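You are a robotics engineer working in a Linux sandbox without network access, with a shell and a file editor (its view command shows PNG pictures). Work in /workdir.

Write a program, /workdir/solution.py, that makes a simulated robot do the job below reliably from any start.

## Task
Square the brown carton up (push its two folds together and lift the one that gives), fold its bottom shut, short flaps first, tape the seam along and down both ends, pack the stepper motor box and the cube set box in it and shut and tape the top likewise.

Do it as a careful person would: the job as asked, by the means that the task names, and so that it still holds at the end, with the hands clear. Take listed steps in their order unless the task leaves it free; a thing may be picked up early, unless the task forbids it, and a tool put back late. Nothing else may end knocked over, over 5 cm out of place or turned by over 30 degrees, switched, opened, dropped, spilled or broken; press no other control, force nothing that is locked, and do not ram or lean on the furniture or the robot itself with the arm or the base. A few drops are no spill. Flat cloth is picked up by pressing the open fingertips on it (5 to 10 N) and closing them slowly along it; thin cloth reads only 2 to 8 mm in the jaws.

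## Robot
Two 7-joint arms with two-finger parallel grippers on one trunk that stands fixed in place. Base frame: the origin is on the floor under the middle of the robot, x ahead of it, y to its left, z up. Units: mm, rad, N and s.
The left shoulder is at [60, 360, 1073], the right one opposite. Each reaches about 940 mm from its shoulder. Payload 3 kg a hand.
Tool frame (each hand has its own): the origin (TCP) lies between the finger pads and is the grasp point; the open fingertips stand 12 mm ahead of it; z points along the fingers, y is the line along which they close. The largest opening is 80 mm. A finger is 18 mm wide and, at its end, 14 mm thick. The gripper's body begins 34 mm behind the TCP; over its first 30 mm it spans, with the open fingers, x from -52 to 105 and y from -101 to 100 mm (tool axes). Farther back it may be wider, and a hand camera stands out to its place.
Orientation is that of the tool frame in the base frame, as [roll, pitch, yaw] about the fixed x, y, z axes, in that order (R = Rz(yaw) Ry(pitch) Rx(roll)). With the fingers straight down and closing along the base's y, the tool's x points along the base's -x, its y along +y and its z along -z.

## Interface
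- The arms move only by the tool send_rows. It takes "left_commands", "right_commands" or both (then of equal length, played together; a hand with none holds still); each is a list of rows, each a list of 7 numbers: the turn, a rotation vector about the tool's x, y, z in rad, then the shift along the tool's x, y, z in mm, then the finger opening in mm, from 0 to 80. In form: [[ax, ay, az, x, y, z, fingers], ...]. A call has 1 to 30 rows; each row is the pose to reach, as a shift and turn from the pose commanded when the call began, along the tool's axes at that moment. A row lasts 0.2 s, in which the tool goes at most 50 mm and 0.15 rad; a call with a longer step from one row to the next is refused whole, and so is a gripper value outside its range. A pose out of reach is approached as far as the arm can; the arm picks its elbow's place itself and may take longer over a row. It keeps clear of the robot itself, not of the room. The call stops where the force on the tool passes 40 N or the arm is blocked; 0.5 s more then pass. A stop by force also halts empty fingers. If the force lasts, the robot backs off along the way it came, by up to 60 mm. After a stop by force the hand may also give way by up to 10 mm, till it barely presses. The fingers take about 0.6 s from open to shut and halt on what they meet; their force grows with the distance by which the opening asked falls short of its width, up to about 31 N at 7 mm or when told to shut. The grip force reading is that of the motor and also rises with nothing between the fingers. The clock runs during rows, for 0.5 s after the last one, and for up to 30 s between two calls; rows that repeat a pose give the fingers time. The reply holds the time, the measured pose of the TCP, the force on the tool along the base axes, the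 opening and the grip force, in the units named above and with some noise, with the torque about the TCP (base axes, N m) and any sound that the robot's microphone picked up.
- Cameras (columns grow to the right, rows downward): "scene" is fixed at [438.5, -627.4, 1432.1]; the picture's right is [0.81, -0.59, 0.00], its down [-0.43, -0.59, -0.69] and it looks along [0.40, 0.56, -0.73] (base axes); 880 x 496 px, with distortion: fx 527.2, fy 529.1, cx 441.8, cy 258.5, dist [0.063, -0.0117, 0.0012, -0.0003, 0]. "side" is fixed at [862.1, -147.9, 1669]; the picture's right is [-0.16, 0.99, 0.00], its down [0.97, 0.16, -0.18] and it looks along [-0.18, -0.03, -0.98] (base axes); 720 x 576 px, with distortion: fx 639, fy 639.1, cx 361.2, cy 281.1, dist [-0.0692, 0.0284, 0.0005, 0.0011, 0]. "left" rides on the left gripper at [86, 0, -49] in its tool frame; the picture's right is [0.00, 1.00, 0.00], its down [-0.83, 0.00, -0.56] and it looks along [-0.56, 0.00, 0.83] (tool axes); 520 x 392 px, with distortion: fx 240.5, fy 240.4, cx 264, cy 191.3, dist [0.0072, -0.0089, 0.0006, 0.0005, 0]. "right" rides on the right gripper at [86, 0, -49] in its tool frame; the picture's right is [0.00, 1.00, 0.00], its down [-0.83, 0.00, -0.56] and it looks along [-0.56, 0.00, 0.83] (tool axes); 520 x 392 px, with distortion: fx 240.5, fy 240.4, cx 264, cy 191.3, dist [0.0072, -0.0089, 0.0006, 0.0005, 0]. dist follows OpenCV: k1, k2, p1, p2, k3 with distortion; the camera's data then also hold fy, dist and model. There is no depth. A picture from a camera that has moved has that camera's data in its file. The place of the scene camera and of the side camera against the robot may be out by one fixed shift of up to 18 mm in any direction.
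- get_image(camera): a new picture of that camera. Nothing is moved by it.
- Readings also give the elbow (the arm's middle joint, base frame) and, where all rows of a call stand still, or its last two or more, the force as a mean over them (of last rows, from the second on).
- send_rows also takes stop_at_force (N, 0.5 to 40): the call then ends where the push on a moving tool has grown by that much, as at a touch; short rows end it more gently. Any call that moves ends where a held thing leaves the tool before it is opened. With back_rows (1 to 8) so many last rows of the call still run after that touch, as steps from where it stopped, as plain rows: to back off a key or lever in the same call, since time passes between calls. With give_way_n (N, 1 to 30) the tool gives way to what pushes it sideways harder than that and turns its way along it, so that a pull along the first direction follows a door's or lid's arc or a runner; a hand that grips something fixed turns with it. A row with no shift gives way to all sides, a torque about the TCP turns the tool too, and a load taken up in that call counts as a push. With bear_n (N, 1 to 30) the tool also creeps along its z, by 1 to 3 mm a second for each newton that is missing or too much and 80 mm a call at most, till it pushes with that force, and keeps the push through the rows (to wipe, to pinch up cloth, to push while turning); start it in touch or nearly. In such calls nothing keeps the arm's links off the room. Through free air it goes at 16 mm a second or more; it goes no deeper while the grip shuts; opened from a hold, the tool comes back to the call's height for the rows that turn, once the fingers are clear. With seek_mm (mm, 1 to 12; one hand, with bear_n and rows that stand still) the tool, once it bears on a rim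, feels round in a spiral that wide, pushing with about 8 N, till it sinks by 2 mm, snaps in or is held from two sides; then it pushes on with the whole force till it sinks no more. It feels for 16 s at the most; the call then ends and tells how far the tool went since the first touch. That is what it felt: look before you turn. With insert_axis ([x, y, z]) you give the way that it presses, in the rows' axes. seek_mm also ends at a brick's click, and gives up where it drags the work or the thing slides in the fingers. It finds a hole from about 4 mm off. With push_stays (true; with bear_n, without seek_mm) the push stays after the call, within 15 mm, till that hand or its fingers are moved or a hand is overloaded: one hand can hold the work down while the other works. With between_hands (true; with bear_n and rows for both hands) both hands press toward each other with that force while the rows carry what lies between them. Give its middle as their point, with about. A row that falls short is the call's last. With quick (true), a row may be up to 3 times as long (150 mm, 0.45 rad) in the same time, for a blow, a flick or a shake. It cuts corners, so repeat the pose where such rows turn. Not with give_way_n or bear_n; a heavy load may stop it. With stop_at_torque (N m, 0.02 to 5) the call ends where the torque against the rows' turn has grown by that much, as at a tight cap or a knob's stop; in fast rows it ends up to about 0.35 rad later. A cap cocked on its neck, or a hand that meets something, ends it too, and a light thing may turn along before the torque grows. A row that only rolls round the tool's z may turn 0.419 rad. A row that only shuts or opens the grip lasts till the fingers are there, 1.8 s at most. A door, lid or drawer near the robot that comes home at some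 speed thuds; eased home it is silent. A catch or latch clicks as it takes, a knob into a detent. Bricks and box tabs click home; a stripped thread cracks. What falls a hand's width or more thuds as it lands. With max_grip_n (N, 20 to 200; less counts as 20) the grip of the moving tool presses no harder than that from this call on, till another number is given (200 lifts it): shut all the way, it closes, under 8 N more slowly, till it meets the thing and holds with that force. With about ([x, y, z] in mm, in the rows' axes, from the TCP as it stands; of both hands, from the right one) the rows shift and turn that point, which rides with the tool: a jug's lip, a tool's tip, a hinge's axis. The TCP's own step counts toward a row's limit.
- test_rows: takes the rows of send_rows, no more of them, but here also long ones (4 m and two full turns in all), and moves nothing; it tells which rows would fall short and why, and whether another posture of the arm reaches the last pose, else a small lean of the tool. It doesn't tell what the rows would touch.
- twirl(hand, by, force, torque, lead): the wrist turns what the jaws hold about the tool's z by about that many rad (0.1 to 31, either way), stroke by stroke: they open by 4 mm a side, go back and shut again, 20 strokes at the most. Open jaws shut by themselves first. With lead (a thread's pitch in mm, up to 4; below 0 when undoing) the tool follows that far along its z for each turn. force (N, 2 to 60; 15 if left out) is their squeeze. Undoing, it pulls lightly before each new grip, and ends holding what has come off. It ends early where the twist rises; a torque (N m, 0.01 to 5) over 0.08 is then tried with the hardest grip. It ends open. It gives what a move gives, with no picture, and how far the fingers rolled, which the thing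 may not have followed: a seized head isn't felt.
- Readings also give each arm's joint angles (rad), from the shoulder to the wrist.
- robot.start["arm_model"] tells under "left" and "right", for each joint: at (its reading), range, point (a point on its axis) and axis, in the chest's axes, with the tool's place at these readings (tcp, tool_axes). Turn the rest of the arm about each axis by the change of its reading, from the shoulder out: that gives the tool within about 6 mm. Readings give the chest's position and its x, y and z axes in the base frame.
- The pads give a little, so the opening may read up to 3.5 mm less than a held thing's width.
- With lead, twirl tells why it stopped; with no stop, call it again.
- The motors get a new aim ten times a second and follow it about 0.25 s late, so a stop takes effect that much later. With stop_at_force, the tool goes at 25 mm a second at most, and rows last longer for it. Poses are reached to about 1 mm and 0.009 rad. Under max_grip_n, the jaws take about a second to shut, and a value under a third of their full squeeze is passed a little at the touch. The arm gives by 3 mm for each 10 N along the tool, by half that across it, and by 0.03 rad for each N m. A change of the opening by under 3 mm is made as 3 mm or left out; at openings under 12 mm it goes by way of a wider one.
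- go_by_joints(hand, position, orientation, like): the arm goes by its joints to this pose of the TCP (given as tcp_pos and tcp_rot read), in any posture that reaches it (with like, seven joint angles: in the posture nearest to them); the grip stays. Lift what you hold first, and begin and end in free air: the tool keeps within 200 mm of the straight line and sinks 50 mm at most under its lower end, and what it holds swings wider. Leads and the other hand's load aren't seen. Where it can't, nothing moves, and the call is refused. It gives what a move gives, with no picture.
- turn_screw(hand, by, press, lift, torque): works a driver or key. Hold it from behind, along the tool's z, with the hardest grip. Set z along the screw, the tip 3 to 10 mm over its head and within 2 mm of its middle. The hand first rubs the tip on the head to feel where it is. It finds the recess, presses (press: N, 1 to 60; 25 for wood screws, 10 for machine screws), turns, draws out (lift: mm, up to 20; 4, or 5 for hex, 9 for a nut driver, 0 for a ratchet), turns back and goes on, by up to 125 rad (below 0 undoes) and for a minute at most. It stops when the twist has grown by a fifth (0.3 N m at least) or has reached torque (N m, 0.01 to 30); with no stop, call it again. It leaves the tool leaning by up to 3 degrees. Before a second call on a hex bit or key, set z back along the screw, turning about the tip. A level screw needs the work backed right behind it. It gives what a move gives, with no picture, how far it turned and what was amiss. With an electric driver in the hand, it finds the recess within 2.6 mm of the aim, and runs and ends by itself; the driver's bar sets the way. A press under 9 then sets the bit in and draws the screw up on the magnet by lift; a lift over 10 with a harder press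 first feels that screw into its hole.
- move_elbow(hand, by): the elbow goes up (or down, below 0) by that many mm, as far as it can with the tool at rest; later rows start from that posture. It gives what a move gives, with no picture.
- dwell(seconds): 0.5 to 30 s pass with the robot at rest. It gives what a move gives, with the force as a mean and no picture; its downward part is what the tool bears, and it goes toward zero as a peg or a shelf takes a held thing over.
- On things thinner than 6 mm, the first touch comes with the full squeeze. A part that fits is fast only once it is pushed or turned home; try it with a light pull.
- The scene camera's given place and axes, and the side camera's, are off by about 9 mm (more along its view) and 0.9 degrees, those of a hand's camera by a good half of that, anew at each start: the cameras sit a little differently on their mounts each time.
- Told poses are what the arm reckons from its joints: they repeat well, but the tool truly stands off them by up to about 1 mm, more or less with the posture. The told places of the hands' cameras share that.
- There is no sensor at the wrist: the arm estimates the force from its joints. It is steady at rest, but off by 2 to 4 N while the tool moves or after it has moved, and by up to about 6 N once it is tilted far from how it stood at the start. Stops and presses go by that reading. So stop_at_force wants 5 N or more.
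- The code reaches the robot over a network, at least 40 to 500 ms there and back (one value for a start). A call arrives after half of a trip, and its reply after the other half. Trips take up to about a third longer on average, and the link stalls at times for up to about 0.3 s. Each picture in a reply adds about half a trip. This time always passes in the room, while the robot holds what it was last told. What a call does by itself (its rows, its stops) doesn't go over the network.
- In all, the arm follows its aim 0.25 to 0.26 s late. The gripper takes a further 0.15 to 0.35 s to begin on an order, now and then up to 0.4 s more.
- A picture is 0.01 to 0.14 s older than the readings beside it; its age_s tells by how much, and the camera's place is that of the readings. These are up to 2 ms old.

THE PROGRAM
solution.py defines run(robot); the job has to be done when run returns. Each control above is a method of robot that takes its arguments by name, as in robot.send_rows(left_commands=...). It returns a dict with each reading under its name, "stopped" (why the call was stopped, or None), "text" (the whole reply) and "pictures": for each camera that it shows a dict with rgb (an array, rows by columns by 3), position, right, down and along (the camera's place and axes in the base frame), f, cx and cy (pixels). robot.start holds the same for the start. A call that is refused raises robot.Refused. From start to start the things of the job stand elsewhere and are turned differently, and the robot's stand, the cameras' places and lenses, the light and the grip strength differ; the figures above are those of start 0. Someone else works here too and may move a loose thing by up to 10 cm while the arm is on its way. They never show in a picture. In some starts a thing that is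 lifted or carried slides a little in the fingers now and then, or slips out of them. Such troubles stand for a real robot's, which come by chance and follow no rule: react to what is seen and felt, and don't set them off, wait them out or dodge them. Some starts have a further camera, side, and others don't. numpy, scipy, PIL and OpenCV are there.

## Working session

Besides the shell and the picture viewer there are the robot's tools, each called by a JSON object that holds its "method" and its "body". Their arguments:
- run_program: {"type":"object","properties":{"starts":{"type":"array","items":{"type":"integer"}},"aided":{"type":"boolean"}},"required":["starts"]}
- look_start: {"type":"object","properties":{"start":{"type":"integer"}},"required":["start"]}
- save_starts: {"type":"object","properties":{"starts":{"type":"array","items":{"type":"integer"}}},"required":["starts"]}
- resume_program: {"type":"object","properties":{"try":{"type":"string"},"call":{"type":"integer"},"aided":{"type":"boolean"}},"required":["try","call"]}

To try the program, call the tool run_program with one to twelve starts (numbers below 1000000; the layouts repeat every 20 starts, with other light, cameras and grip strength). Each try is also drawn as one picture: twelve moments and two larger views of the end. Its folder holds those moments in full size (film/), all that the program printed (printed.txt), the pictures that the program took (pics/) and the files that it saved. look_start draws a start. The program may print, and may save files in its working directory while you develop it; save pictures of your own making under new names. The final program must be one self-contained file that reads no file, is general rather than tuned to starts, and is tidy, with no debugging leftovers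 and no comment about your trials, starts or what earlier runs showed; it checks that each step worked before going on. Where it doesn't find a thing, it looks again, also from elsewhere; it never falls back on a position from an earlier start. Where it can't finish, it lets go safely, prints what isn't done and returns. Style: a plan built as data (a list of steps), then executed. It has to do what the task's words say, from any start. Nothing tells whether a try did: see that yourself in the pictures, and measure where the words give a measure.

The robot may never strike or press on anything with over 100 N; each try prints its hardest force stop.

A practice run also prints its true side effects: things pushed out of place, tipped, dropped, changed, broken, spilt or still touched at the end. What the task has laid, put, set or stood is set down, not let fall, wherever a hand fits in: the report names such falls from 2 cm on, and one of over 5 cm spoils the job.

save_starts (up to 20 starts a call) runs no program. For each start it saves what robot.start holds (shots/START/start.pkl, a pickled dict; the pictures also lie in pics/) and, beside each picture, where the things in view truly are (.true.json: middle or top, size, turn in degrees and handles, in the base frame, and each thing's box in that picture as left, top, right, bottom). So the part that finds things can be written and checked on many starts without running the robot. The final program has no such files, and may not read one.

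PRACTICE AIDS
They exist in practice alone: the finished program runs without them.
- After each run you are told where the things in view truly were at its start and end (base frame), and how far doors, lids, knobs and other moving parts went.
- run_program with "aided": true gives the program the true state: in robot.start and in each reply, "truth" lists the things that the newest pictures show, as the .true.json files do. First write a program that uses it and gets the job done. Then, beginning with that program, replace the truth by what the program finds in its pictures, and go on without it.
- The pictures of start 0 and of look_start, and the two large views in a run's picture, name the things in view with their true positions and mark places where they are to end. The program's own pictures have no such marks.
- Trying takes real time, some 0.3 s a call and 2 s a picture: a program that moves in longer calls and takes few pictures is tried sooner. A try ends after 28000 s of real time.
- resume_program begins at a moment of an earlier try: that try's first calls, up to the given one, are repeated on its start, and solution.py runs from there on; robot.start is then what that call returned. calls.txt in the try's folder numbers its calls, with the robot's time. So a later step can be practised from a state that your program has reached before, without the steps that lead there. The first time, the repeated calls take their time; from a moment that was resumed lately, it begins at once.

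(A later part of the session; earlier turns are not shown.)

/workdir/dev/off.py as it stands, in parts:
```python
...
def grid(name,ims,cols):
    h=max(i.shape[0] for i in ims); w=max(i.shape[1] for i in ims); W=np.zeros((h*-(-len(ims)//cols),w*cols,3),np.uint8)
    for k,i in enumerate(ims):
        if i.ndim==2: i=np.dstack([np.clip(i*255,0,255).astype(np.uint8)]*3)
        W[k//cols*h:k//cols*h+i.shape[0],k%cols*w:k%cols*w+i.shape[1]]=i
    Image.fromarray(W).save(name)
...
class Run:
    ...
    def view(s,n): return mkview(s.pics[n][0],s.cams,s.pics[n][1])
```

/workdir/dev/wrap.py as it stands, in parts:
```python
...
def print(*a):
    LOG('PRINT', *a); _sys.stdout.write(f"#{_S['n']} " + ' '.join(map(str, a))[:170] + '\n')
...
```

```bash
cd /workdir && cat fin/h_flaps.py fin/i_gun.py
```

```text
# ---------------------------------------------------------------- the flaps, in the frame of the carton's mouth
# The left hand works on the +y and -x flaps, the right hand on the -y and +x ones.

CREASE = WIDTH / 2 + BOARD / 2


def trace(job, place, points, hands=HANDS, **how):
    """Move the hands through the poses place(hand, *point)."""
    mouth = job.carton.mouth()
    job.arms.move(settle=2, **how, **{hand: [mouth @ place(hand, *point) for point in points] for hand in hands})


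def come_over(job, place, point, grip, hands=HANDS, rise=45):
    mouth = job.carton.mouth()
    job.come_to_carton(dict.fromkeys(hands, grip), **{hand: moved(mouth @ place(hand, *point), rise * Z) for hand in hands})


def inside_long_flap(hand, angle):
    """The fingertips on the inner face of a long flap that stands at this angle."""
    out, (s, c) = SIDE[hand] * Y, sin_cos(angle)
    point = out * CREASE - SIDE[hand] * 10 * X + 55 * (Z * c - out * s) - BOARD / 2 * (out * c + Z * s)
    return fingertip(point, leaning(out, 8), 1)


def outside_long_flap(hand, angle, sink=0):
    """The fingers against the edge of a spread long flap, or on the outer face of one that is up."""
    out, (s, c) = SIDE[hand] * Y, sin_cos(angle)
    lean = np.interp(angle, (-40, -15, 20, 60), (0, 15, 15, 35))
    if angle < -15:
        under = np.interp(angle, (-50, -15), (11, 18))
        point = out * (CREASE + BOARD / 2 - FLAP * s - under * np.tan(np.radians(lean))) + Z * (FLAP * c - under)
    else:
        radius = np.interp(angle, (-15, 47, 70, 90), (52, 45, 26, 24))
        point = out * CREASE + radius * (Z * c - out * s) + BOARD / 2 * (out * c + Z * s)
    return fingertip(point - sink * Z, leaning(out, lean), np.clip((angle + lean - 90) / 15, -1, 1))


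def outside_short_flap(hand, angle, radius):
    """The shut fingertips on a short flap, so far from its crease; the leans keep the hands apart and in reach."""
    out, (s, c) = -SIDE[hand] * X, sin_cos(angle)
    lean = np.interp(angle, (0, 45, 135, 150, 168), (20, 28, 28, 20, 20) if hand == 'left' else (-7, 2, 2, -2, -7))
    point = (out * (LENGTH + BOARD) / 2 + Z * (SHORT_HINGE - LONG_HINGE)
             + radius * (Z * c - out * s) + BOARD / 2 * (out * c + Z * s))
    return fingertip(point, leaning(out, lean), np.clip((angle + lean - 90) / 15, -1, 1))


def on_short_flaps(hand, height):
    """A finger on each short flap, at their side, so that the other long flap can come down."""
    return fingertip([0, SIDE[hand] * 52, height], leaning(SIDE[hand] * Y, 8))


def spread_long_flaps(job):
    """Bend the long flaps outward, which makes room for the hands."""
    centre_carton(job)
    entry = max(*job.carton.flaps[::2], 0) + 6
    come_over(job, inside_long_flap, [entry], 50)
    trace(job, inside_long_flap, [[angle] for angle in (entry, -20, -45, -72, -30, -10)], step=10)
    flaps = job.carton.flaps
    job.check_carton('the long flaps have not stayed spread', lambda seen: max(seen.flaps[::2]) < -20,
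                     flaps=(-35, flaps[1], -35, flaps[3]))


def fold_short_flaps(job, deep):
    """Fold the short flaps in. In the empty carton they go deep, so that they spring back no more than flat."""
    inward = [(-10, 48), (20, 45), (45, 38), (62, 33), (75, 30), (90, 27), (108, 22 if deep else 26)]
    come_over(job, outside_short_flap, inward[0], 0)
    trace(job, outside_short_flap, inward + [(135, 30)] * deep, step=6)
    if deep:
        trace(job, outside_short_flap, [(150, 31), (168, 32)], step=3)
    job.arms.wait(25 if deep else 10)
    trace(job, outside_short_flap, [(130, 28), (90, 28)] if deep else [(80, 28), (50, 34)], step=15)
    flaps, rest = job.carton.flaps, 95 if deep else 58
    job.check_carton('the short flaps have not stayed folded', lambda seen: min(seen.flaps[1::2]) > 45,
                     wall=90, flaps=(flaps[0], rest, flaps[2], rest))


def press_long_flaps(job, hands):
    start = min(job.carton.flaps[::2]) - 18
    angles = [start] + [angle for angle in (-50, -40, -32, -25, -15, 0, 20, 47, 60, 70, 90) if angle > start]
    come_over(job, outside_long_flap, [start], 50, hands)
    trace(job, outside_long_flap, [[angle] for angle in angles], hands, step=6)
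    trace(job, outside_long_flap, [[90, 8]], hands, step=2)


def fold_long_flaps(job, pin):
    """Fold the long flaps over the short ones; with pin, the left hand holds those down for the first."""
    pin = pin and job.carton.flaps[2] < 0
    if pin:
        come_over(job, on_short_flaps, [45], 80, ['left'])
        trace(job, on_short_flaps, [[45], [-32]], ['left'], step=6)
        press_long_flaps(job, ['right'])
        trace(job, on_short_flaps, [[0], [70]], ['left'], step=12)
    press_long_flaps(job, ['left'] if pin else HANDS)
    job.arms.wait(15)
    trace(job, outside_long_flap, [[90], [70], [47], [20]], step=12)
    job.check_carton('the long flaps have not stayed folded', lambda seen: min(seen.flaps[::2]) > 36,
                     flaps=(50, 90, 50, 90))


# ---------------------------------------------------------------- the tape gun

GUN_GRIP = pose([-46, -17, 0], leaning(-X, 10))     # in the gun's frame


def gun_gap(a, b):
    return np.linalg.norm(carry(a, GUN_BODY[1]) - carry(b, GUN_BODY[1]), axis=1).max()


def grip_gun(job, grip):
    """Take the gun by its handle, at a tool pose that is given in its frame."""
    arms = job.arms
    job.travel(right=moved(job.gun @ grip, 110 * Z), grips={'right': 60})
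    seen, worth = refit_gun(job.gun, [job.view('right')])
    if worth < 0.5 or gun_gap(seen, job.gun) > 20:
        raise Trouble('the tape gun is not where it was')
    job.gun = seen
    arms.move(right=moved(seen @ grip, 45 * Z))
    if arms.move(right=seen @ grip, step=5, touch=12):
        raise Trouble('the fingers met something over the tape gun')
    arms.jaws(right=0)
    if not 18 < arms.opening('right') < 24:
        raise Trouble("the grip on the gun's handle is bad")
    if job.gun_home is None:
        job.gun_home = seen


def release_gun(job, place, T):
    """Lower the hand the last bit, to T, and leave the gun at this place."""
    job.arms.move(right=moved(T, 0.5 * Z), step=3, settle=3)
    job.arms.jaws(right=60)
    job.gun, job.gun_hold = place, None
    job.arms.move(right=moved(T, 110 * Z))


def shift_gun(job, goal):
    """Move the gun to another place on the bench, with the same side up; tell whether the hand could."""
    up = job.gun[2, 2] * Z
    around = job.carton.parts() + placed(job.gun, GUN_BODY)
    for x, (side, lean) in itertools.product((-62, -95, -134), ((-1, 10), (1, 0), (1, -20), (-1, 28))):
        grip = pose([x, -17, 0], facing(-up, side * X) @ turn(Y, -lean))
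        start, end = job.gun @ grip, goal @ grip
        across = [moved(start, 15 * Z), moved(end, 15 * Z)]
        if (clearance(placed(start, hand_shape(60)), around) > 2
                and job.arms.reaches(right=job.over('right', start) + across + [end])):
            grip_gun(job, grip)
            job.arms.move(right=[moved(job.arms.aim['right'], 15 * Z), across[1]], step=20, spin=6)
            release_gun(job, goal, end)
            return True
    return False


def draw_gun(job, toward):
    """Press on the roll of a gun whose handle no grip reaches, and slide it a little toward a place."""
    top = carry(job.gun, [35, 7, 0]) + 26 * Z
    start = fingertip(top, leaning(heading(yaw_of(SHOULDER['right'] - top)), 30), 1)
    job.travel(right=moved(start, 40 * Z), grips={'right': 30})
    job.arms.move(right=moved(start, -7 * Z), step=5, settle=2)
    job.arms.move(right=moved(start, 80 * heading(yaw_of(toward - top)) - 7 * Z), step=10, settle=2)


def flip_gun(job):
    """Turn the gun end over end: lift the end of its handle, stand it on its nose and lay it down the other way.

    The hand makes part of that turn; for the rest the handle pivots in the jaws."""
    yaw = yaw_of(job.gun[:, 0])
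    forward, length = heading(yaw), 288
    start = pose(carry(job.gun, [-134, -17, 0]), leaning(forward, -45))
    nose = np.r_[start[:2, 3], job.gun[2, 3]]
    down = [pose(nose + length * (s * Z + c * forward), leaning(forward, lean))
            for slope, lean in ((70, 65), (55, 62), (40, 55), (25, 42), (12, 30), (3, 22), (0, 22))
            for s, c in [sin_cos(slope)]]
    up = [moved(start, 300 * Z), moved(down[0], 35 * Z)]
    if not job.arms.reaches(right=job.over('right', start) + up + down):
        raise Trouble('the right hand cannot turn the tape gun over')
    grip_gun(job, np.linalg.inv(job.gun) @ start)
    job.arms.move(right=up, step=20, spin=6)
    job.arms.move(right=down[:-1], step=10, spin=4)
    release_gun(job, lying_gun(*job.gun[:2, 3], yaw + 180, job.bench, True), down[-1])


def bring_gun(job, goal):
    """See to it that the gun lies at this place, however it lies now."""
    overturned = lying_gun(job.near_edge + 100, job.carton.y - 445, -90, job.bench, False)
    for _ in range(7):
        if gun_gap(job.gun, goal) < 20:
            return
        job.rest(*HANDS)
        if gun_gap(job.gun, overturned) < 20:
            flip_gun(job)
        elif not shift_gun(job, goal if job.gun[2, 2] > 0 else overturned):
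            draw_gun(job, overturned[:3, 3])
        job.see_gun()
    raise Trouble('the tape gun does not stay where it is put')


def ready_gun(job):
    """See that the gun lies where it belongs, or as near to that as the hand can lift it."""
    gun = job.see_gun()
    home = gun if job.gun_home is None else job.gun_home
    for nearer in range(0, 150, 25):
        place = moved(home, nearer * heading(yaw_of(SHOULDER['right'] - home[:3, 3])))
        if job.reaches(right=place @ GUN_GRIP):
            return bring_gun(job, place)
    raise Trouble('the tape gun lies out of reach')


def return_gun(job):
    job.see_gun()
    bring_gun(job, job.gun_home)
    job.gun_home = None
```

```bash
cd /workdir && cat fin/j_tape.py fin/k_plan.py; cat dev/wrap.py
```

```text
# ---------------------------------------------------------------- taping, in the frame of the carton's mouth
# The roller runs up the far end, toward the robot along the seam and down the near end.

ROLLER_RADIUS = 12.0
END = LENGTH / 2 + BOARD + ROLLER_RADIUS            # x of the roller against the far end
TOP = BOARD / 2 + ROLLER_RADIUS                     # its z on the shut flaps
TAIL = 50                                           # how far the tape goes down each end
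BESIDE = -190                                       # y of the gun where it passes the carton


def roller_at(job, x, z, lean, y=0):
    """The tool pose that has the roller here, with the handle leant toward the robot from upright."""
    s, c = sin_cos(lean)
    rotation = facing(-Y, X * s - Z * c)
    return job.carton.mouth() @ pose([x, y, z] - rotation @ ROLLER, rotation) @ job.gun_hold


def on_seam(x, z, y=0):
    """The left fingers on both long flaps."""
    return fingertip([x, y, z], leaning(-X, 25), 1)


def beside_seam(x, z, y=58):
    """The left fingers on the carton's left edge, clear of the gun."""
    return fingertip([x, y, z], leaning(Y, 40), 1)


def at_gun_place(job):
    """The tool with the gun in its place; if that has pivoted in the jaws, the bench turns it back."""
    return pose((job.gun @ job.gun_hold)[:3, 3], (job.gun @ GUN_GRIP)[:3, :3])


def gun_way(job):
    """Low over the bench from the gun's place, back from what stands behind it, to upright beside the carton."""
    grip = at_gun_place(job)
    back = pose([660, min(grip[1, 3], job.carton.y - 370), grip[2, 3]], grip[:3, :3])
    body = placed(np.linalg.inv(job.gun_hold), GUN_BODY)
    return [moved(T, Z * (job.bench + 25 - lowest(placed(T, body))))
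            for T in [grip, back] + line('right', back, roller_at(job, 30, 0, 0, BESIDE), 8)]


def check_hold(job):
    """Allow for how the gun has slid in the jaws since it was taken."""
    job.gun_hold = GUN_GRIP @ job.handle_taken @ np.linalg.inv(held_handle(job.view('right')))


def take_gun(job):
    grip_gun(job, GUN_GRIP)
    job.gun_hold, job.handle_taken = GUN_GRIP, held_handle(job.view('right'))
    job.arms.move(right=gun_way(job), step=25, spin=7)


def put_gun_back(job):
    """From anywhere on its way, or beside the carton."""
    check_hold(job)
    way = gun_way(job)
    nearest = min(range(len(way)), key=lambda k: np.linalg.norm((way[k] - job.arms.aim['right']) @ [100, 100, 100, 1]))
    job.arms.move(right=way[nearest::-1], step=25, spin=7)
    check_hold(job)
    release_gun(job, job.gun, at_gun_place(job))


def take_gun_away(job):
    """From wherever the taping was broken off."""
    mouth = job.carton.mouth()
    job.rest('left')
    now = job.arms.aim['right']
    if carry(np.linalg.inv(mouth), now[:3, 3])[1] > BESIDE + 30:
        clear = moved(now, 20 * heading(yaw_of(now[:3, 3] - mouth[:3, 3])))
        job.arms.move(step=15, right=[clear, moved(clear, max(mouth[2, 3] + 230 - now[2, 3], 30) * Z),
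                                      roller_at(job, 30, 70, 0, BESIDE)])
    put_gun_back(job)


class Roller:
    """Moves the roller through points (x, z, lean) over the seam.

    The arm gives a little, so how far the roller stays behind its aim tells how hard it presses."""

    def __init__(self, job, start):
        self.job, self.aims = job, [np.array(start)]

    def go(self, *points, step=4, spin=4):
        """Returns by how much, in x and z, the roller is off the last point."""
        job, aims, first = self.job, self.aims, len(self.aims)
        for point in points:
            aims.extend(np.linspace(aims[-1], point, 2 + int(abs(point[2] - aims[-1][2]) / 6))[1:])
        job.arms.move(right=[roller_at(job, *aim) for aim in aims[first:]], step=step, spin=spin, settle=2)
        gun = np.linalg.inv(job.carton.mouth()) @ job.arms.at('right') @ np.linalg.inv(job.gun_hold)
        return carry(gun, ROLLER)[::2] - aims[-1][:2]

    def press(self, way, lag, *points):
        """Roll along a face, aiming as far into it, this way, as it takes to lag so much; returns that depth."""
        way, depth = np.array([*way, 0]), 0
        check_hold(self.job)
        free = self.go(points[0] - 11 * way, step=10)
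        for point in points:
            while (missing := lag - (free - self.go(point + depth * way)) @ way[:2]) > 0.5 and depth < 17:
                depth += min(1.2 * missing, 4)
            if missing > lag / 2:
                raise Trouble('the roller does not bear on the carton')
        return depth


def run_tape(job):
    """Lay one strip and cut it; tell whether it was heard to part."""
    arms, mouth, roller = job.arms, job.carton.mouth(), Roller(job, (END + 20, -TAIL, 0))
    check_hold(job)
    arms.move(right=[roller_at(job, END + 20, -TAIL, 0, y) for y in (-115, 0)], step=20)
    far = END - min(roller.press((-1, 0), 7, *[(END, z, 0) for z in (-TAIL, -26, -3)]), 8.5)
    roller.go(*[(far - inward, z, 0) for inward, z in ((0, 4), (1, 8), (2, 11), (4, 13), (7, 14.5), (10, 22))])
    top = TOP - roller.press((0, -1), 3.2, (END - 20, TOP, 5), (END - 15, TOP, 5))
    roller.go((60, top, 10), (10, top, 10), step=5)
    arms.move(left=[mouth @ on_seam(-75, 8), mouth @ on_seam(-85, 40, 10)], step=10)
    arms.move(left=[mouth @ beside_seam(*p) for p in ((-60, 60, 100), (0, 30, 70), (0, 8))], step=25, grips={'left': 80})
    arms.move(left=mouth @ beside_seam(0, -8), step=3, settle=2)
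    roller.go((-100, top, 10), (-104, top, 10), (-END - 8, TOP + 4, 10), step=5)
    roller.go((-END - 12, TOP, 88), step=20, spin=6)
    near = roller.press((1, 0), 3.4, *[(-END, z, 88) for z in (-6, -28, -TAIL)]) - END
    arms.sounds.clear()
    for lean in (55, 35, 25):
        roller.go((near - 2, -TAIL, lean), step=12)
        if 'snap' in arms.sounds:
            break
    roller.go((-END - 30, -TAIL, lean), step=10)
    arms.move(left=mouth @ beside_seam(0, 12), step=8)
    arms.move(left=mouth @ beside_seam(0, 110, 200), step=25,
              right=[roller_at(job, -END - 30, -TAIL, 25, -135), roller_at(job, 30, -TAIL, 0, BESIDE)])
    return 'snap' in arms.sounds


def tape(job):
    """Hold the long flaps shut, tape the seam and both ends, and put the gun down."""
    centre_carton(job)
    arms, mouth = job.arms, job.carton.mouth()
    job.come_to_carton({'left': 46}, left=mouth @ on_seam(-75, 75))
    arms.move(left=mouth @ on_seam(-75, 10), step=8)
    arms.move(left=mouth @ on_seam(-75, -3), step=4, settle=2)
    take_gun(job)
    if not run_tape(job):
        raise Trouble('the tape has not been cut')
    attempt('putting the gun down', put_gun_back, job)


def check_tape(job):
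    job.check_carton('the tape does not cover the seam and both ends', flaps=(90, 90, 90, 90),
                     good=lambda carton: min(carton.flaps[::2]) > 76 and min(tape_shown(carton, job.views)) > 0.85)


# ---------------------------------------------------------------- the plan

@dataclass(frozen=True)
class Step:
    name: str
    act: callable
    args: tuple = ()
    tries: int = 4
    back: int = 0       # how many of the steps before it are repeated if it goes wrong


PLAN = [
    Step('find the things', survey),
    Step('move the boxes out of the way', stow_boxes, tries=6),
    Step('slide the flat carton into reach', slide_flat_carton),
    Step('square the carton', square, back=1),
    Step('stand it bottom up', stand),
    Step('spread the long bottom flaps', spread_long_flaps),
    Step('fold the short bottom flaps', fold_short_flaps, (True,)),
    Step('fold the long bottom flaps', fold_long_flaps, (False,)),
    Step('ready the gun for the bottom', ready_gun),
    Step('tape the bottom', tape, tries=6, back=1),
    Step('leave the gun in its place', return_gun),
    Step('check the bottom tape', check_tape, back=3),
    Step('turn the carton over', turn_over),
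    Step('spread the long top flaps', spread_long_flaps),
    Step('pack the stepper motor box', pack, (STEPPER, -1), tries=6),
    Step('pack the cube set box', pack, (CUBE, 1), tries=6),
    Step('fold the short top flaps', fold_short_flaps, (False,)),
    Step('fold the long top flaps', fold_long_flaps, (True,)),
    Step('ready the gun for the top', ready_gun),
    Step('tape the top', tape, tries=6, back=1),
    Step('leave the gun in its place again', return_gun),
    Step('check the top tape', check_tape, back=3),
]


def let_go(job, hands):
    if min(map(job.arms.opening, hands)) < 78:
        job.arms.jaws(**{hand: min(job.arms.opening(hand) + 20, 80) for hand in hands})
    job.rest(*hands)


def withdraw(job):
    """Put the gun back if it is in hand, let go, and take the hands up and away: together, or else one by one."""
    arms = job.arms
    if job.gun_hold is not None and arms.opening('right') > 15:
        attempt('taking the gun away', take_gun_away, job)
    job.gun_hold = None
    for hands in (HANDS, ['right'], ['left'], ['right']):
        if attempt('letting go', let_go, job, hands) and all(np.allclose(arms.aim[h], REST[h]) for h in HANDS):
            break
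    for hand in HANDS:
        if arms.aim[hand][2, 3] > job.headroom() - 60:
            arms.ease(hand, REST[hand])


def carry_out(job, step, again):
    """Do a step; if it is done again, the carton may have shifted."""
    if again and job.carton:
        job.see_carton()
    step.act(job, *step.args)


def run(robot):
    job, index, failures, done = Job(robot), 0, Counter(), True
    while index < len(PLAN):
        step = PLAN[index]
        done = attempt(step.name, carry_out, job, step, not done)
        withdraw(job)
        failures[step] += not done
        if failures[step] == step.tries:
            print('Not done: ' + '; '.join(left.name for left in PLAN[index:]) + '.')
            return
        index += 1 if done else -step.back
    print('The carton is packed, shut and taped.')


# ================= development wrapper (not part of the final program)
import json as _json, traceback as _tb, dataclasses as _dc, sys as _sys, time as _time
_L = []; _S = {}; _G = globals()
def _f(v, d=1): return np.array2string(np.round(np.asarray(v, float), d), separator=',', max_line_width=999, suppress_small=True).replace(' ', '').replace('.,', ',').replace('.]', ']')
def LOG(*a): _L.append(f"#{_S.get('n', 0)} " + ' '.join(str(x) for x in a))
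def _true(truth):
    t = {x['name']: x for x in truth}; out = []
    c, b = t.get('brown carton'), t.get('brown carton back wall')
    if c and b: out.append(f"C{_f((np.array(c['centre']) + b['centre']) / 2)} y{c['yaw']} t{c['tilt']} w{180 - b['now']:.0f}")
    elif c: out.append(f"Cfront{_f(c['centre'])} y{c['yaw']} t{c['tilt']}")
    for end in ('bottom', 'top'):
        a = [t.get(f'brown carton {s} {end} flap', {}).get('now') for s in ('back', 'left', 'front', 'right')]
        if any(x and abs(x) > 2 for x in a): out.append(end[0] + '(' + ','.join('-' if x is None else '%.0f' % x for x in a) + ')')
    for n, k in ((STEPPER, 'S'), (CUBE, 'Q'), ('red tape gun', 'G')):
        if n in t: out.append(f"{k}{_f(t[n]['centre'])} y{t[n]['yaw']}" + (f" t{t[n]['tilt']}" if t[n]['tilt'] else ''))
    return ' '.join(out)
class _Robot:
    def __init__(s, r): s.r = r; s.start = r.start; s.Refused = r.Refused; s.truth = {}; s.pics = []
    def __getattr__(s, name):
        def call(**kw):
            try: rep = getattr(s.r, name)(**kw)
            except s.r.Refused as e: _S['n'] += 1; LOG('REFUSED', name, str(e)[:200]); raise
            _S['n'] += 1; job = _S.get('job'); who = ' '.join(f.f_code.co_name for f in _frames() if f.f_code.co_name not in _SKIP)[:40]
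            if name == 'get_image':
                s.truth = {t['name']: t for t in rep.get('truth') or []}
                g = s.truth.get('red tape gun'); inhand = ' inhand' + _f(carry(np.linalg.inv(job.arms.at('right')), g['centre'])) if g and job.arms.opening('right') < 30 else ''
                LOG('pic', kw['camera'], who, inhand, _true(rep.get('truth') or [])); s.pics.append((_S['n'], kw['camera'], job.arms.opening(kw['camera']), rep.get('truth')))
            elif name == 'test_rows':
                if not rep['text'].startswith('every'): LOG('test', who, rep['text'][:130].replace('\n', '|'))
            else:
                hs = [h for h in HANDS if h + '_commands' in kw or name != 'send_rows' or np.linalg.norm(rep[h + '_contact_force']) > 7]; txt = []
                for h in hs:
                    p = np.array(rep[h + '_tcp_pos']); aim = job.arms.aim[h]
                    aim = carry(aim, kw[h + '_commands'][-1][3:6]) if h + '_commands' in kw else aim[:3, 3]
                    txt.append(f"{h[0]}{_f(p, 0)} e{_f(p - aim)} F{_f(rep[h + '_contact_force'], 0)} o{rep[h + '_opening']}" + (f" T{_f(rep[h + '_wrist_torque'], 2)}" if np.linalg.norm(rep[h + '_wrist_torque']) > .25 else ''))
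                extra = [l[:150] for l in rep['text'].split('\n') if l.startswith('heard') or 'out of reach' in l]
                LOG(f"{rep['time']:.0f}s", name[:4] if name != 'send_rows' else '', who, *txt, *extra, 'STOP ' + rep['stopped'][:110] if rep['stopped'] else ''); _S['t'] = rep['time']; _S.setdefault('joints', {})[_S['n']] = [rep[h + '_joint angles'] for h in HANDS]
            return rep
        return call
_SKIP = {'call', '_go2', 'move', 'hear', 'carry_out', 'attempt', 'run', '_run', 'act', 'view', '<listcomp>', '<genexpr>', 'seek', 'reaches', 'wrapped', '<module>', '<lambda>', 'follow'}
def _frames():
    f = _sys._getframe(1)
    while f and f.f_globals is _G: yield f; f = f.f_back
def _show(v):
    if isinstance(v, Carton): return f"C{_f([v.x, v.y])} y{v.yaw:.1f} w{v.wall:.1f} f{_f(v.flaps, 0)} r{v.roll} p{v.pitch} b{v.bench:.1f}"
    if isinstance(v, Box): return f"B{_f([v.x, v.y])} y{v.yaw:.1f} {v.size}"
    if isinstance(v, np.ndarray) and v.shape == (4, 4): return f"T{_f(v[:3, 3])} y{yaw_of(v[:, 0]):.1f} z{np.degrees(np.arcsin(v[2, 0])):.1f}"
    if isinstance(v, (tuple, list)): return '(' + ' '.join(_show(x) for x in v) + ')'
    return f'{v:.2f}' if isinstance(v, float) else str(v)
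def _watch(name):
    fn = _G[name]
    def wrapped(*a, **k):
        t = _time.process_time(); r = fn(*a, **k)
        if not (name == 'refit_box' and len(a) >= 4 or name == 'refit_gun' and any(f.f_code.co_name == 'find_gun' for f in _frames())):
            LOG('=', name, _show(r), f'{_time.process_time() - t:.1f}s')
            if name == 'find_carton': _S['finds'].append((_S['n'], len(a[0]), _dc.astuple(a[1])))
        return r
    _G[name] = wrapped
for _n in ('find_flat_carton', 'calibrate', 'find_carton', 'find_box', 'refit_box', 'find_gun', 'tape_shown', 'bench_edges', 'feel_bench', 'carton_shift', 'held_handle', 'refit_gun'):
    if _n in _G: _watch(_n)
_go = Roller.go
def _go2(self, *p, **k):
    r = _go(self, *p, **k); LOG('= go', _f(p[-1]), 'off', _f(r), 'grip', self.job.arms.reply['right_grasp_force']); return r
Roller.go = _go2
def _pack(v):
    if isinstance(v, (Carton, Box)): return {'_': type(v).__name__, 'v': [_pack(getattr(v, f.name)) for f in _dc.fields(v)]}
    if isinstance(v, Camera): return {'_': 'Camera', 'v': _pack(vars(v))}
    if isinstance(v, np.ndarray): return {'_': 'array', 'v': v.tolist()}
    if isinstance(v, dict): return {k: _pack(x) for k, x in v.items()}
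    if isinstance(v, (tuple, list)): return {'_': type(v).__name__, 'v': [_pack(x) for x in v]}
    return v.item() if isinstance(v, np.generic) else v
def _unpack(v):
    if not isinstance(v, dict): return v
    k = v.get('_')
    if k is None: return {a: _unpack(x) for a, x in v.items()}
    if k == 'array': return np.array(v['v'])
    if k == 'Camera': c = Camera(); vars(c).update(_unpack(v['v'])); return c
    x = [_unpack(y) for y in v['v']]
    return tuple(x) if k == 'tuple' else x if k == 'list' else _G[k](*x)
_run0, _carry_out, _Job = run, carry_out, Job
def print(*a):
    LOG('PRINT', *a); _sys.stdout.write(f"#{_S['n']} " + ' '.join(map(str, a))[:170] + '\n')
def Job(robot):
    job = _S['job'] = _Job(robot)
    if RESUME:
        st = _unpack(RESUME['state']); job.arms.aim, job.arms.grip = st.pop('aim'), st.pop('grip'); vars(job).update(st)
    return job
def carry_out(job, step, again):
    i = [s.name for s in PLAN].index(step.name)
    if RESUME and i < RESUME['step'] and not _S.get('begun'): return
    _S['begun'] = True
    if i > LAST: raise SystemExit
    LOG('STEP', i, step.name)
    _S['states'].append({'step': i, 'n': _S['n'], 'state': _pack({**{k: v for k, v in vars(job).items() if k not in ('arms', 'views', 'held_view')}, 'aim': job.arms.aim, 'grip': job.arms.grip})})
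    return _carry_out(job, step, again)
_withdraw = withdraw
def withdraw(job):
    if _S.get('begun'): _withdraw(job)
def run(robot):
    _S.update(n=RESUME['n'] if RESUME else 0, states=[], finds=[]); r = _Robot(robot)
    try: _run0(r)
    except SystemExit: pass
    except Exception: LOG(_tb.format_exc()); _sys.stdout.write(_tb.format_exc()[-700:])
    finally:
        open('log.txt', 'w').write('\n'.join(_L) + '\n')
        _json.dump({'states': _S['states'], 'pics': r.pics, 'finds': _S['finds'], 'joints': _S.get('joints')}, open('log.json', 'w'), default=float)
```

```bash
cd /workdir && cat dev/off.py dev/ed.py lg.sh b.py; ./lg.sh 044_start14 470 500 260 | sed 's/l\[[^r]*r\[/r[/; s/C\[[^G]*G\[/G[/'
```

```text
"""offline helpers on the final program's parts"""
import json,glob,pickle,time,sys
from PIL import Image
for f in sorted(glob.glob('/workdir/fin/[abc]_*.py')): exec(open(f).read())
np.set_printoptions(precision=2,suppress=True,linewidth=170)
def loadp(path):
    p=json.load(open(path.replace('.png','.json'))); p['rgb']=np.array(Image.open(path).convert('RGB')); return p
def toolof(p):
    R=np.column_stack([p['right'],p['down'],p['along']])@CAMERA_AXES.T; return pose(np.array(p['position'])-R@CAMERA_PLACE,R)
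def mkview(path,cams,opening=80):
    p=loadp(path); v=View(p,cams['left' if 'left' in path else 'right'],toolof(p),opening); v.rgb=cv2.undistort(p['rgb'],v.lens,np.array(p['dist'])); v.name=path; return v
def draw(v,parts,col=(255,0,255),sc=2,img=None):
    im=cv2.resize(v.rgb,None,fx=sc,fy=sc,interpolation=cv2.INTER_CUBIC) if img is None else img
    for part in parts:
        c=np.clip(v.project(part),-3000,3000); cv2.polylines(im,[cv2.convexHull(np.round(((c+.5)*sc-.5)*8).astype(np.int32))],True,col,1,cv2.LINE_AA,3)
    return im
def grid(name,ims,cols):
    h=max(i.shape[0] for i in ims); w=max(i.shape[1] for i in ims); W=np.zeros((h*-(-len(ims)//cols),w*cols,3),np.uint8)
    for k,i in enumerate(ims):
        if i.ndim==2: i=np.dstack([np.clip(i*255,0,255).astype(np.uint8)]*3)
        W[k//cols*h:k//cols*h+i.shape[0],k%cols*w:k%cols*w+i.shape[1]]=i
    Image.fromarray(W).save(name)
def unpack(v):
    if not isinstance(v,dict): return v
    k=v.get('_')
    if k is None: return {a:unpack(x) for a,x in v.items()}
    if k=='array': return np.array(v['v'])
    if k=='Camera': c=Camera(); vars(c).update(unpack(v['v'])); return c
    x=[unpack(y) for y in v['v']]
    return tuple(x) if k=='tuple' else x if k=='list' else globals()[k](*x)
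class Run:
    def __init__(s,d):
        s.d=d=d if '/' in d else '/workdir/runs/'+d; s.log=json.load(open(d+'/log.json'))
        s.states={x['step']:unpack(x['state']) for x in s.log['states']}; s.cams=s.states[max(s.states)]['cameras']
        fs=[f for f in sorted(glob.glob(d+'/pics/*.png'),key=lambda f:int(f.split('/')[-1].split('_')[0]))]
        fs=fs[-len(s.log['pics']):]; s.pics={p[0]:(f,p[2],p[3]) for f,p in zip(fs,s.log['pics'])}
        assert all(p[1] in f for f,p in zip(fs,s.log['pics']))
    def view(s,n): return mkview(s.pics[n][0],s.cams,s.pics[n][1])
def sub(f,a,b,n=1):
    f='/workdir/fin/'+f+'.py' if '/' not in f else f
    s=open(f).read(); assert a in s,(f,a); assert n==0 or s.count(a)==1,('many',f,a); open(f,'w').write(s.replace(a,b))
def fun(f,name,new):
    """replace a top-level function/class or a method by new text"""
    import re
    f='/workdir/fin/'+f+'.py'; s=open(f).read(); m=re.search(r'^( *)(def|class) '+name+r'\b',s,re.M); assert m,(f,name)
    ind=len(m.group(1)); e=re.compile(r'\n+(?= {0,%d}\S)'%ind).search(s,s.index('\n',m.start()))
    end=e.start() if e else len(s.rstrip('\n'))
    open(f,'w').write(s[:m.start()]+new.strip('\n')+s[end:])
#!/bin/bash
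# lg.sh run from to [width]
awk -v a=$2 -v b=$3 '{n=substr($1,2)+0} n>=a && n<=b' runs/$1/log.txt | grep -v " test " | sed 's/ run_tape tape//; s/ take_gun tape/ take/; s/ travel look/ look/' | cut -c1-${4:-200}
"""build solution.py: b.py final | b.py [last=N] [resume=runs/X:step] [extra=file]"""
import sys,glob,json
o=dict(a.split('=') for a in sys.argv[1:] if '=' in a)
s=''.join(open(f).read() for f in sorted(glob.glob('/workdir/fin/*.py')))
if 'final' not in sys.argv:
    R=None
    if 'resume' in o:
        d,k=o['resume'].split(':'); R=[x for x in json.load(open(d+'/log.json'))['states'] if x['step']==int(k)][0]; print('resume at call',R['n'])
    if 'extra' in o: s+='\n'+open(o['extra']).read()
    s+=f"\nRESUME = {R!r}\nLAST = {o.get('last',99)}\n"+open('/workdir/dev/wrap.py').read()
open(o.get('out','/workdir/solution.py'),'w').write(s)
#470 1016s go_b ease withdraw withdraw r[500,-360,1080] e[0.1,0,-0.1] F[-1,-1,-2] o79.9 
#470 STEP 19 tape the top
#471 1020s  travel come_to_carton tape l[610,-44,923] e[-0.2,-0.4,-0] F[-0,3,1] o45.9 T[-0.18,-0.16,-0.28] 
#472 pic left come_to_carton tape  C[679,-63,787] y-15.0 t90 w87 b(90,90,90,90) t(53,89,53,89) S[637,-57,772] y165.0 Q[718,-81,762] y-15.0
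#472 = carton_shift 2.37 0.1s
#473 1022s  tape l[611,-45,861] e[0.3,-0.7,3.1] F[-3,3,7] o45.6 T[-0.12,-0.4,-0.05] 
#474 1024s  tape l[611,-45,850] e[0.3,-0.9,5.1] F[-1,1,10] o44.9 T[0.04,-0.29,-0.12] 
#475 1028s  travel grip_gun take r[781,-677,880] e[0.2,-0.3,0.2] F[0,-2,-2] o59.8 
#476 pic right grip_gun take  G[827,-662,769] y-4.0
#476 = refit_gun (T[827.8,-662.8,769.6] y-3.5 z0.0 0.88) 0.0s
#477 1030s  grip_gun take r[781,-677,814] e[0,-0.2,-0.3] F[0,-0,-2] o59.8 
#478 1032s  grip_gun take r[781,-677,770] e[-0.1,-0.2,0.1] F[0,-1,-0] o59.8 T[0.14,-0.17,0.13] 
#479 1035s  jaws grip_gun take r[781,-677,770] e[0.5,-0.3,0.5] F[0,-1,-2] o22.1 
#480 pic right take  inhand[-44.8,16.9,9] G[828,-663,769] y-3.0
#480 = held_handle T[0,0,0.1] y0.0 z-10.4 0.0s
#481 1042s  take r[683,-367,964] e[0.3,0,1] F[1,0,-6] o21.8 
#482 1044s  take r[687,-314,973] e[-3.5,-50.7,7.2] F[2,-1,-1] o0.0 T[-0.02,-0.28,-0.01] STOP stopped in row 5 (right hand): the held thing left the tool; the commanded pose is now the measured one
#482 PRINT Trouble (tape the top): stopped in row 5 (right hand): the held thing left the tool.
#483 1046s  jaws let_go withdraw withdraw r[686,-314,973] e[-0.3,-0,0] F[1,-2,-1] o20.1 T[0.01,-0.32,-0.02] 
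#484 1048s  travel rest let_go withdraw withdraw r[687,-314,972] e[0,-0.2,-0.3] F[0,0,-4] o20.1 T[0.16,-0.43,-0.21] 
#485 1053s  travel rest let_go withdraw withdraw r[500,-360,1081] e[0.2,0.4,0.7] F[-0,-1,0] o79.9 
#486 1054s go_b ease withdraw withdraw r[500,-360,1081] e[0.3,0.1,0.6] F[-0,-2,-0] o79.9 
#487 1056s go_b ease withdraw withdraw r[501,-360,1080] e[0.6,-0.1,0.3] F[0,-1,0] o79.9 
#487 STEP 18 ready the gun for the top
#489 1060s  look see_carton r[744,-174,1029] e[0.3,-0,-0.5] F[1,-0,0] o79.9 
#490 pic left look see_carton  G[665,-250,804] y-90.0 t31
#491 pic right look see_carton  G[665,-250,804] y-90.0 t31
#491 = find_carton C[679.8,-62.2] y-16.2 w93.3 f[60,93,52,92] r0 p0 b740.6 0.5s
#493 1067s  look see_gun ready_gun r[719,-632,972] e[0.3,-0.4,0] F[-0,-1,-0] o79.9 
#494 pic right look see_gun ready_gun  Cfront[696,8,787] y-16.0 t90 S[637,-56,772] y164.0 Q[718,-80,762] y-15.0 G[665,-250,804] y-90.0 t31
#494 = find_gun None 0.4s
#496 1069s  look see_gun ready_gun r[638,-598,1015] e[0.1,0.2,0.1] F[0,-1,-1] o79.9 
#497 pic right look see_gun ready_gun  Cfront[696,8,787] y-16.0 t90 S[637,-56,772] y164.0 Q[718,-80,762] y-15.0 G[665,-250,804] y-90.0 t31
#497 = find_gun None 0.3s
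#499 1073s  look see_gun ready_gun r[733,-554,1016] e[0.2,0.1,-0.1] F[-0,-0,-1] o79.9 
#500 pic right look see_gun ready_gun  Cfront[696,8,787] y-16.0 t90 S[637,-56,772] y164.0 Q[718,-80,762] y-15.0 G[665,-250,804] y-90.0 t31
#500 = find_gun None 0.3s
```

```bash
cd /workdir && grep -h "held thing" runs/04*/log.txt | cut -c1-200; echo; for r in runs/044*; do echo $r; grep "PRINT" $r/log.txt | cut -c1-150; done
```

```text
#155 379s  take_gun tape l[622,-58,922] e[0.7,-0.6,7.3] F[-0,1,7] o46.0 r[661,-561,980] e[-50.7,-213.1,-149] F[0,2,1] o0.0 T[-0.26,0.13,0.13] STOP stopped in row 10 (right hand): the held thing left t
#155 PRINT Trouble (tape the bottom): stopped in row 10 (right hand): the held thing left the tool.
#64 86s  carry_box shift_box stow_boxes l[792,288,782] e[-3.1,-4.2,13.1] F[0,0,1] o0.0 STOP stopped in row 15 (left hand): the held thing left the tool; the commanded pose is now the measured one
#64 PRINT Trouble (move the boxes out of the way): stopped in row 15 (left hand): the held thing left the tool.
#355 804s  put_gun_back tape r[714,-383,1120] e[64.4,266.4,118.5] F[1,-0,0] o0.0 T[0.18,0.25,-0.07] heard: thud STOP stopped in row 13 (right hand): the held thing left the tool; the commanded pose is
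#355 PRINT Trouble (tape the bottom): stopped in row 13 (right hand): the held thing left the tool.
#203 435s  take_gun tape r[693,-376,962] e[0,-2.3,-0.9] F[1,0,-2] o0.0 T[-0.04,-0.35,-0.17] STOP stopped in row 30 (right hand): the held thing left the tool; the commanded pose is now the measured on
#203 PRINT Trouble (tape the bottom): stopped in row 30 (right hand): the held thing left the tool.
#482 1044s  take_gun tape l[610,-45,853] e[-0,-1.1,8] F[-3,4,7] o45.9 T[0.03,-0.23,-0.1] r[687,-314,973] e[-3.5,-50.7,7.2] F[2,-1,-1] o0.0 T[-0.02,-0.28,-0.01] STOP stopped in row 5 (right hand): the 
#482 PRINT Trouble (tape the top): stopped in row 5 (right hand): the held thing left the tool.
#237 474s  put_gun_back tape r[687,-379,929] e[24.5,130.2,130.7] F[2,1,-0] o0.0 T[0.04,0.14,0.41] STOP stopped in row 13 (right hand): the held thing left the tool; the commanded pose is now the measu
#237 PRINT Trouble (putting the gun down): stopped in row 13 (right hand): the held thing left the tool.
#442 887s  put_gun_back take_gun_away withdraw with r[669,-444,828] e[6.3,57.9,-12.1] F[-2,1,0] o0.0 STOP stopped in row 23 (right hand): the held thing left the tool; the commanded pose is now the me
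#442 PRINT Trouble (taking the gun away): stopped in row 23 (right hand): the held thing left the tool.
#485 993s  take_gun tape l[606,-46,852] e[-0.1,-0.7,7.4] F[-1,4,6] o45.5 T[-0.06,0,-0.29] r[685,-359,957] e[-0.2,0.1,-0.4] F[2,-1,1] o0.0 STOP stopped in row 30 (right hand): the held thing left the t
#485 PRINT Trouble (tape the top): stopped in row 30 (right hand): the held thing left the tool.
#672 1334s  put_gun_back tape r[678,-458,903] e[14.1,121.4,76.2] F[2,2,2] o0.0 T[-0.28,0.29,0.05] STOP stopped in row 19 (right hand): the held thing left the tool; the commanded pose is now the measu
#672 PRINT Trouble (putting the gun down): stopped in row 19 (right hand): the held thing left the tool.

runs/044_start1
#465 PRINT The carton is packed, shut and taped.
runs/044_start10
#471 PRINT The carton is packed, shut and taped.
runs/044_start12
#42 PRINT Trouble (move the boxes out of the way): the fingers met something over the stepper motor box.
#97 PRINT Trouble (move the boxes out of the way): no hand can take the stepper motor box.
#124 PRINT Trouble (move the boxes out of the way): no hand can take the stepper motor box.
#151 PRINT Trouble (move the boxes out of the way): no hand can take the stepper motor box.
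#178 PRINT Trouble (move the boxes out of the way): no hand can take the stepper motor box.
#205 PRINT Trouble (move the boxes out of the way): no hand can take the stepper motor box.
#208 PRINT Not done: move the boxes out of the way; slide the flat carton into reach; square the carton; stand it bottom up; spread the long bottom fl
runs/044_start13
#317 PRINT Trouble (pack the stepper motor box): the fingers met something over the stepper motor box.
#493 PRINT The carton is packed, shut and taped.
runs/044_start14
#203 PRINT Trouble (tape the bottom): stopped in row 30 (right hand): the held thing left the tool.
#482 PRINT Trouble (tape the top): stopped in row 5 (right hand): the held thing left the tool.
#515 PRINT Trouble (ready the gun for the top): the tape gun is not to be seen.
#546 PRINT Trouble (ready the gun for the top): the tape gun is not to be seen.
#577 PRINT Trouble (ready the gun for the top): the tape gun is not to be seen.
#608 PRINT Trouble (ready the gun for the top): the tape gun is not to be seen.
#611 PRINT Not done: ready the gun for the top; tape the top; leave the gun in its place again; check the top tape.
runs/044_start15
#237 PRINT Trouble (putting the gun down): stopped in row 13 (right hand): the held thing left the tool.
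#437 PRINT Trouble (tape the top): the roller does not bear on the carton.
#442 PRINT Trouble (taking the gun away): stopped in row 23 (right hand): the held thing left the tool.
#521 PRINT Trouble (tape the top): the roller does not bear on the carton.
#652 PRINT The carton is packed, shut and taped.
runs/044_start16
#325 PRINT Trouble (pack the stepper motor box): the fingers met something over the stepper motor box.
#501 PRINT The carton is packed, shut and taped.
runs/044_start17
#141 PRINT Trouble (fold the short bottom flaps): stopped in row 8 (right hand): the arm was blocked (forearm on the other arm).
#143 PRINT Trouble (letting go): a pose is out of reach.
#480 PRINT The carton is packed, shut and taped.
runs/044_start18
#54 PRINT Trouble (move the boxes out of the way): the stepper motor box is not where it was.
#232 PRINT Trouble (tape the bottom): the roller does not bear on the carton.
#485 PRINT Trouble (tape the top): stopped in row 30 (right hand): the held thing left the tool.
#506 PRINT Trouble (ready the gun for the top): the grip on the gun's handle is bad.
#581 PRINT Trouble (tape the top): the roller does not bear on the carton.
#672 PRINT Trouble (putting the gun down): stopped in row 19 (right hand): the held thing left the tool.
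#747 PRINT The carton is packed, shut and taped.
runs/044_start19
#269 PRINT Trouble (check the bottom tape): the tape does not cover the seam and both ends.
#583 PRINT The carton is packed, shut and taped.
runs/044_start3
#461 PRINT The carton is packed, shut and taped.
runs/044_start9
#55 PRINT Trouble (move the boxes out of the way): the stepper motor box is not where it was.
#496 PRINT The carton is packed, shut and taped.
```

```bash
cd /workdir && cat > tmp/g1.py <<'E'
exec(open('/workdir/dev/off.py').read())
r=Run('044_start14')
for n in (476,490,491,494,510,513):
    if n in r.pics:
        print(n,[t for t in r.pics[n][2] if 'gun' in t['name']])
print([n for n in r.pics if n>480][:20])
ns=[n for n in r.pics if 488<n<516]
grid('tmp/m.png',[r.view(n).rgb for n in ns],4)
E
python tmp/g1.py
```

```text
476 [{'name': 'red tape gun', 'centre': [827.0, -662.0, 769.0], 'size': [307.0, 125.0, 58.0], 'yaw': -4.0, 'tilt': 0, 'foot_top_z': [740.0, 798.0], 'handles': [[733.0, -673.0, 769.0]]}]
490 [{'name': 'red tape gun', 'centre': [665.0, -250.0, 804.0], 'size': [307.0, 125.0, 58.0], 'yaw': -90.0, 'tilt': 31, 'foot_top_z': [700.0, 908.0], 'handles': [[649.0, -166.0, 845.0]]}]
491 [{'name': 'red tape gun', 'centre': [665.0, -250.0, 804.0], 'size': [307.0, 125.0, 58.0], 'yaw': -90.0, 'tilt': 31, 'foot_top_z': [700.0, 908.0], 'handles': [[649.0, -166.0, 845.0]]}]
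494 [{'name': 'red tape gun', 'centre': [665.0, -250.0, 804.0], 'size': [307.0, 125.0, 58.0], 'yaw': -90.0, 'tilt': 31, 'foot_top_z': [700.0, 908.0], 'handles': [[649.0, -166.0, 845.0]]}]
510 [{'name': 'red tape gun', 'centre': [665.0, -250.0, 804.0], 'size': [307.0, 125.0, 58.0], 'yaw': -90.0, 'tilt': 31, 'foot_top_z': [700.0, 908.0], 'handles': [[649.0, -166.0, 845.0]]}]
[490, 491, 494, 497, 500, 503, 506, 507, 510, 511, 514, 515, 521, 522, 525, 528, 531, 534, 537, 538]
```

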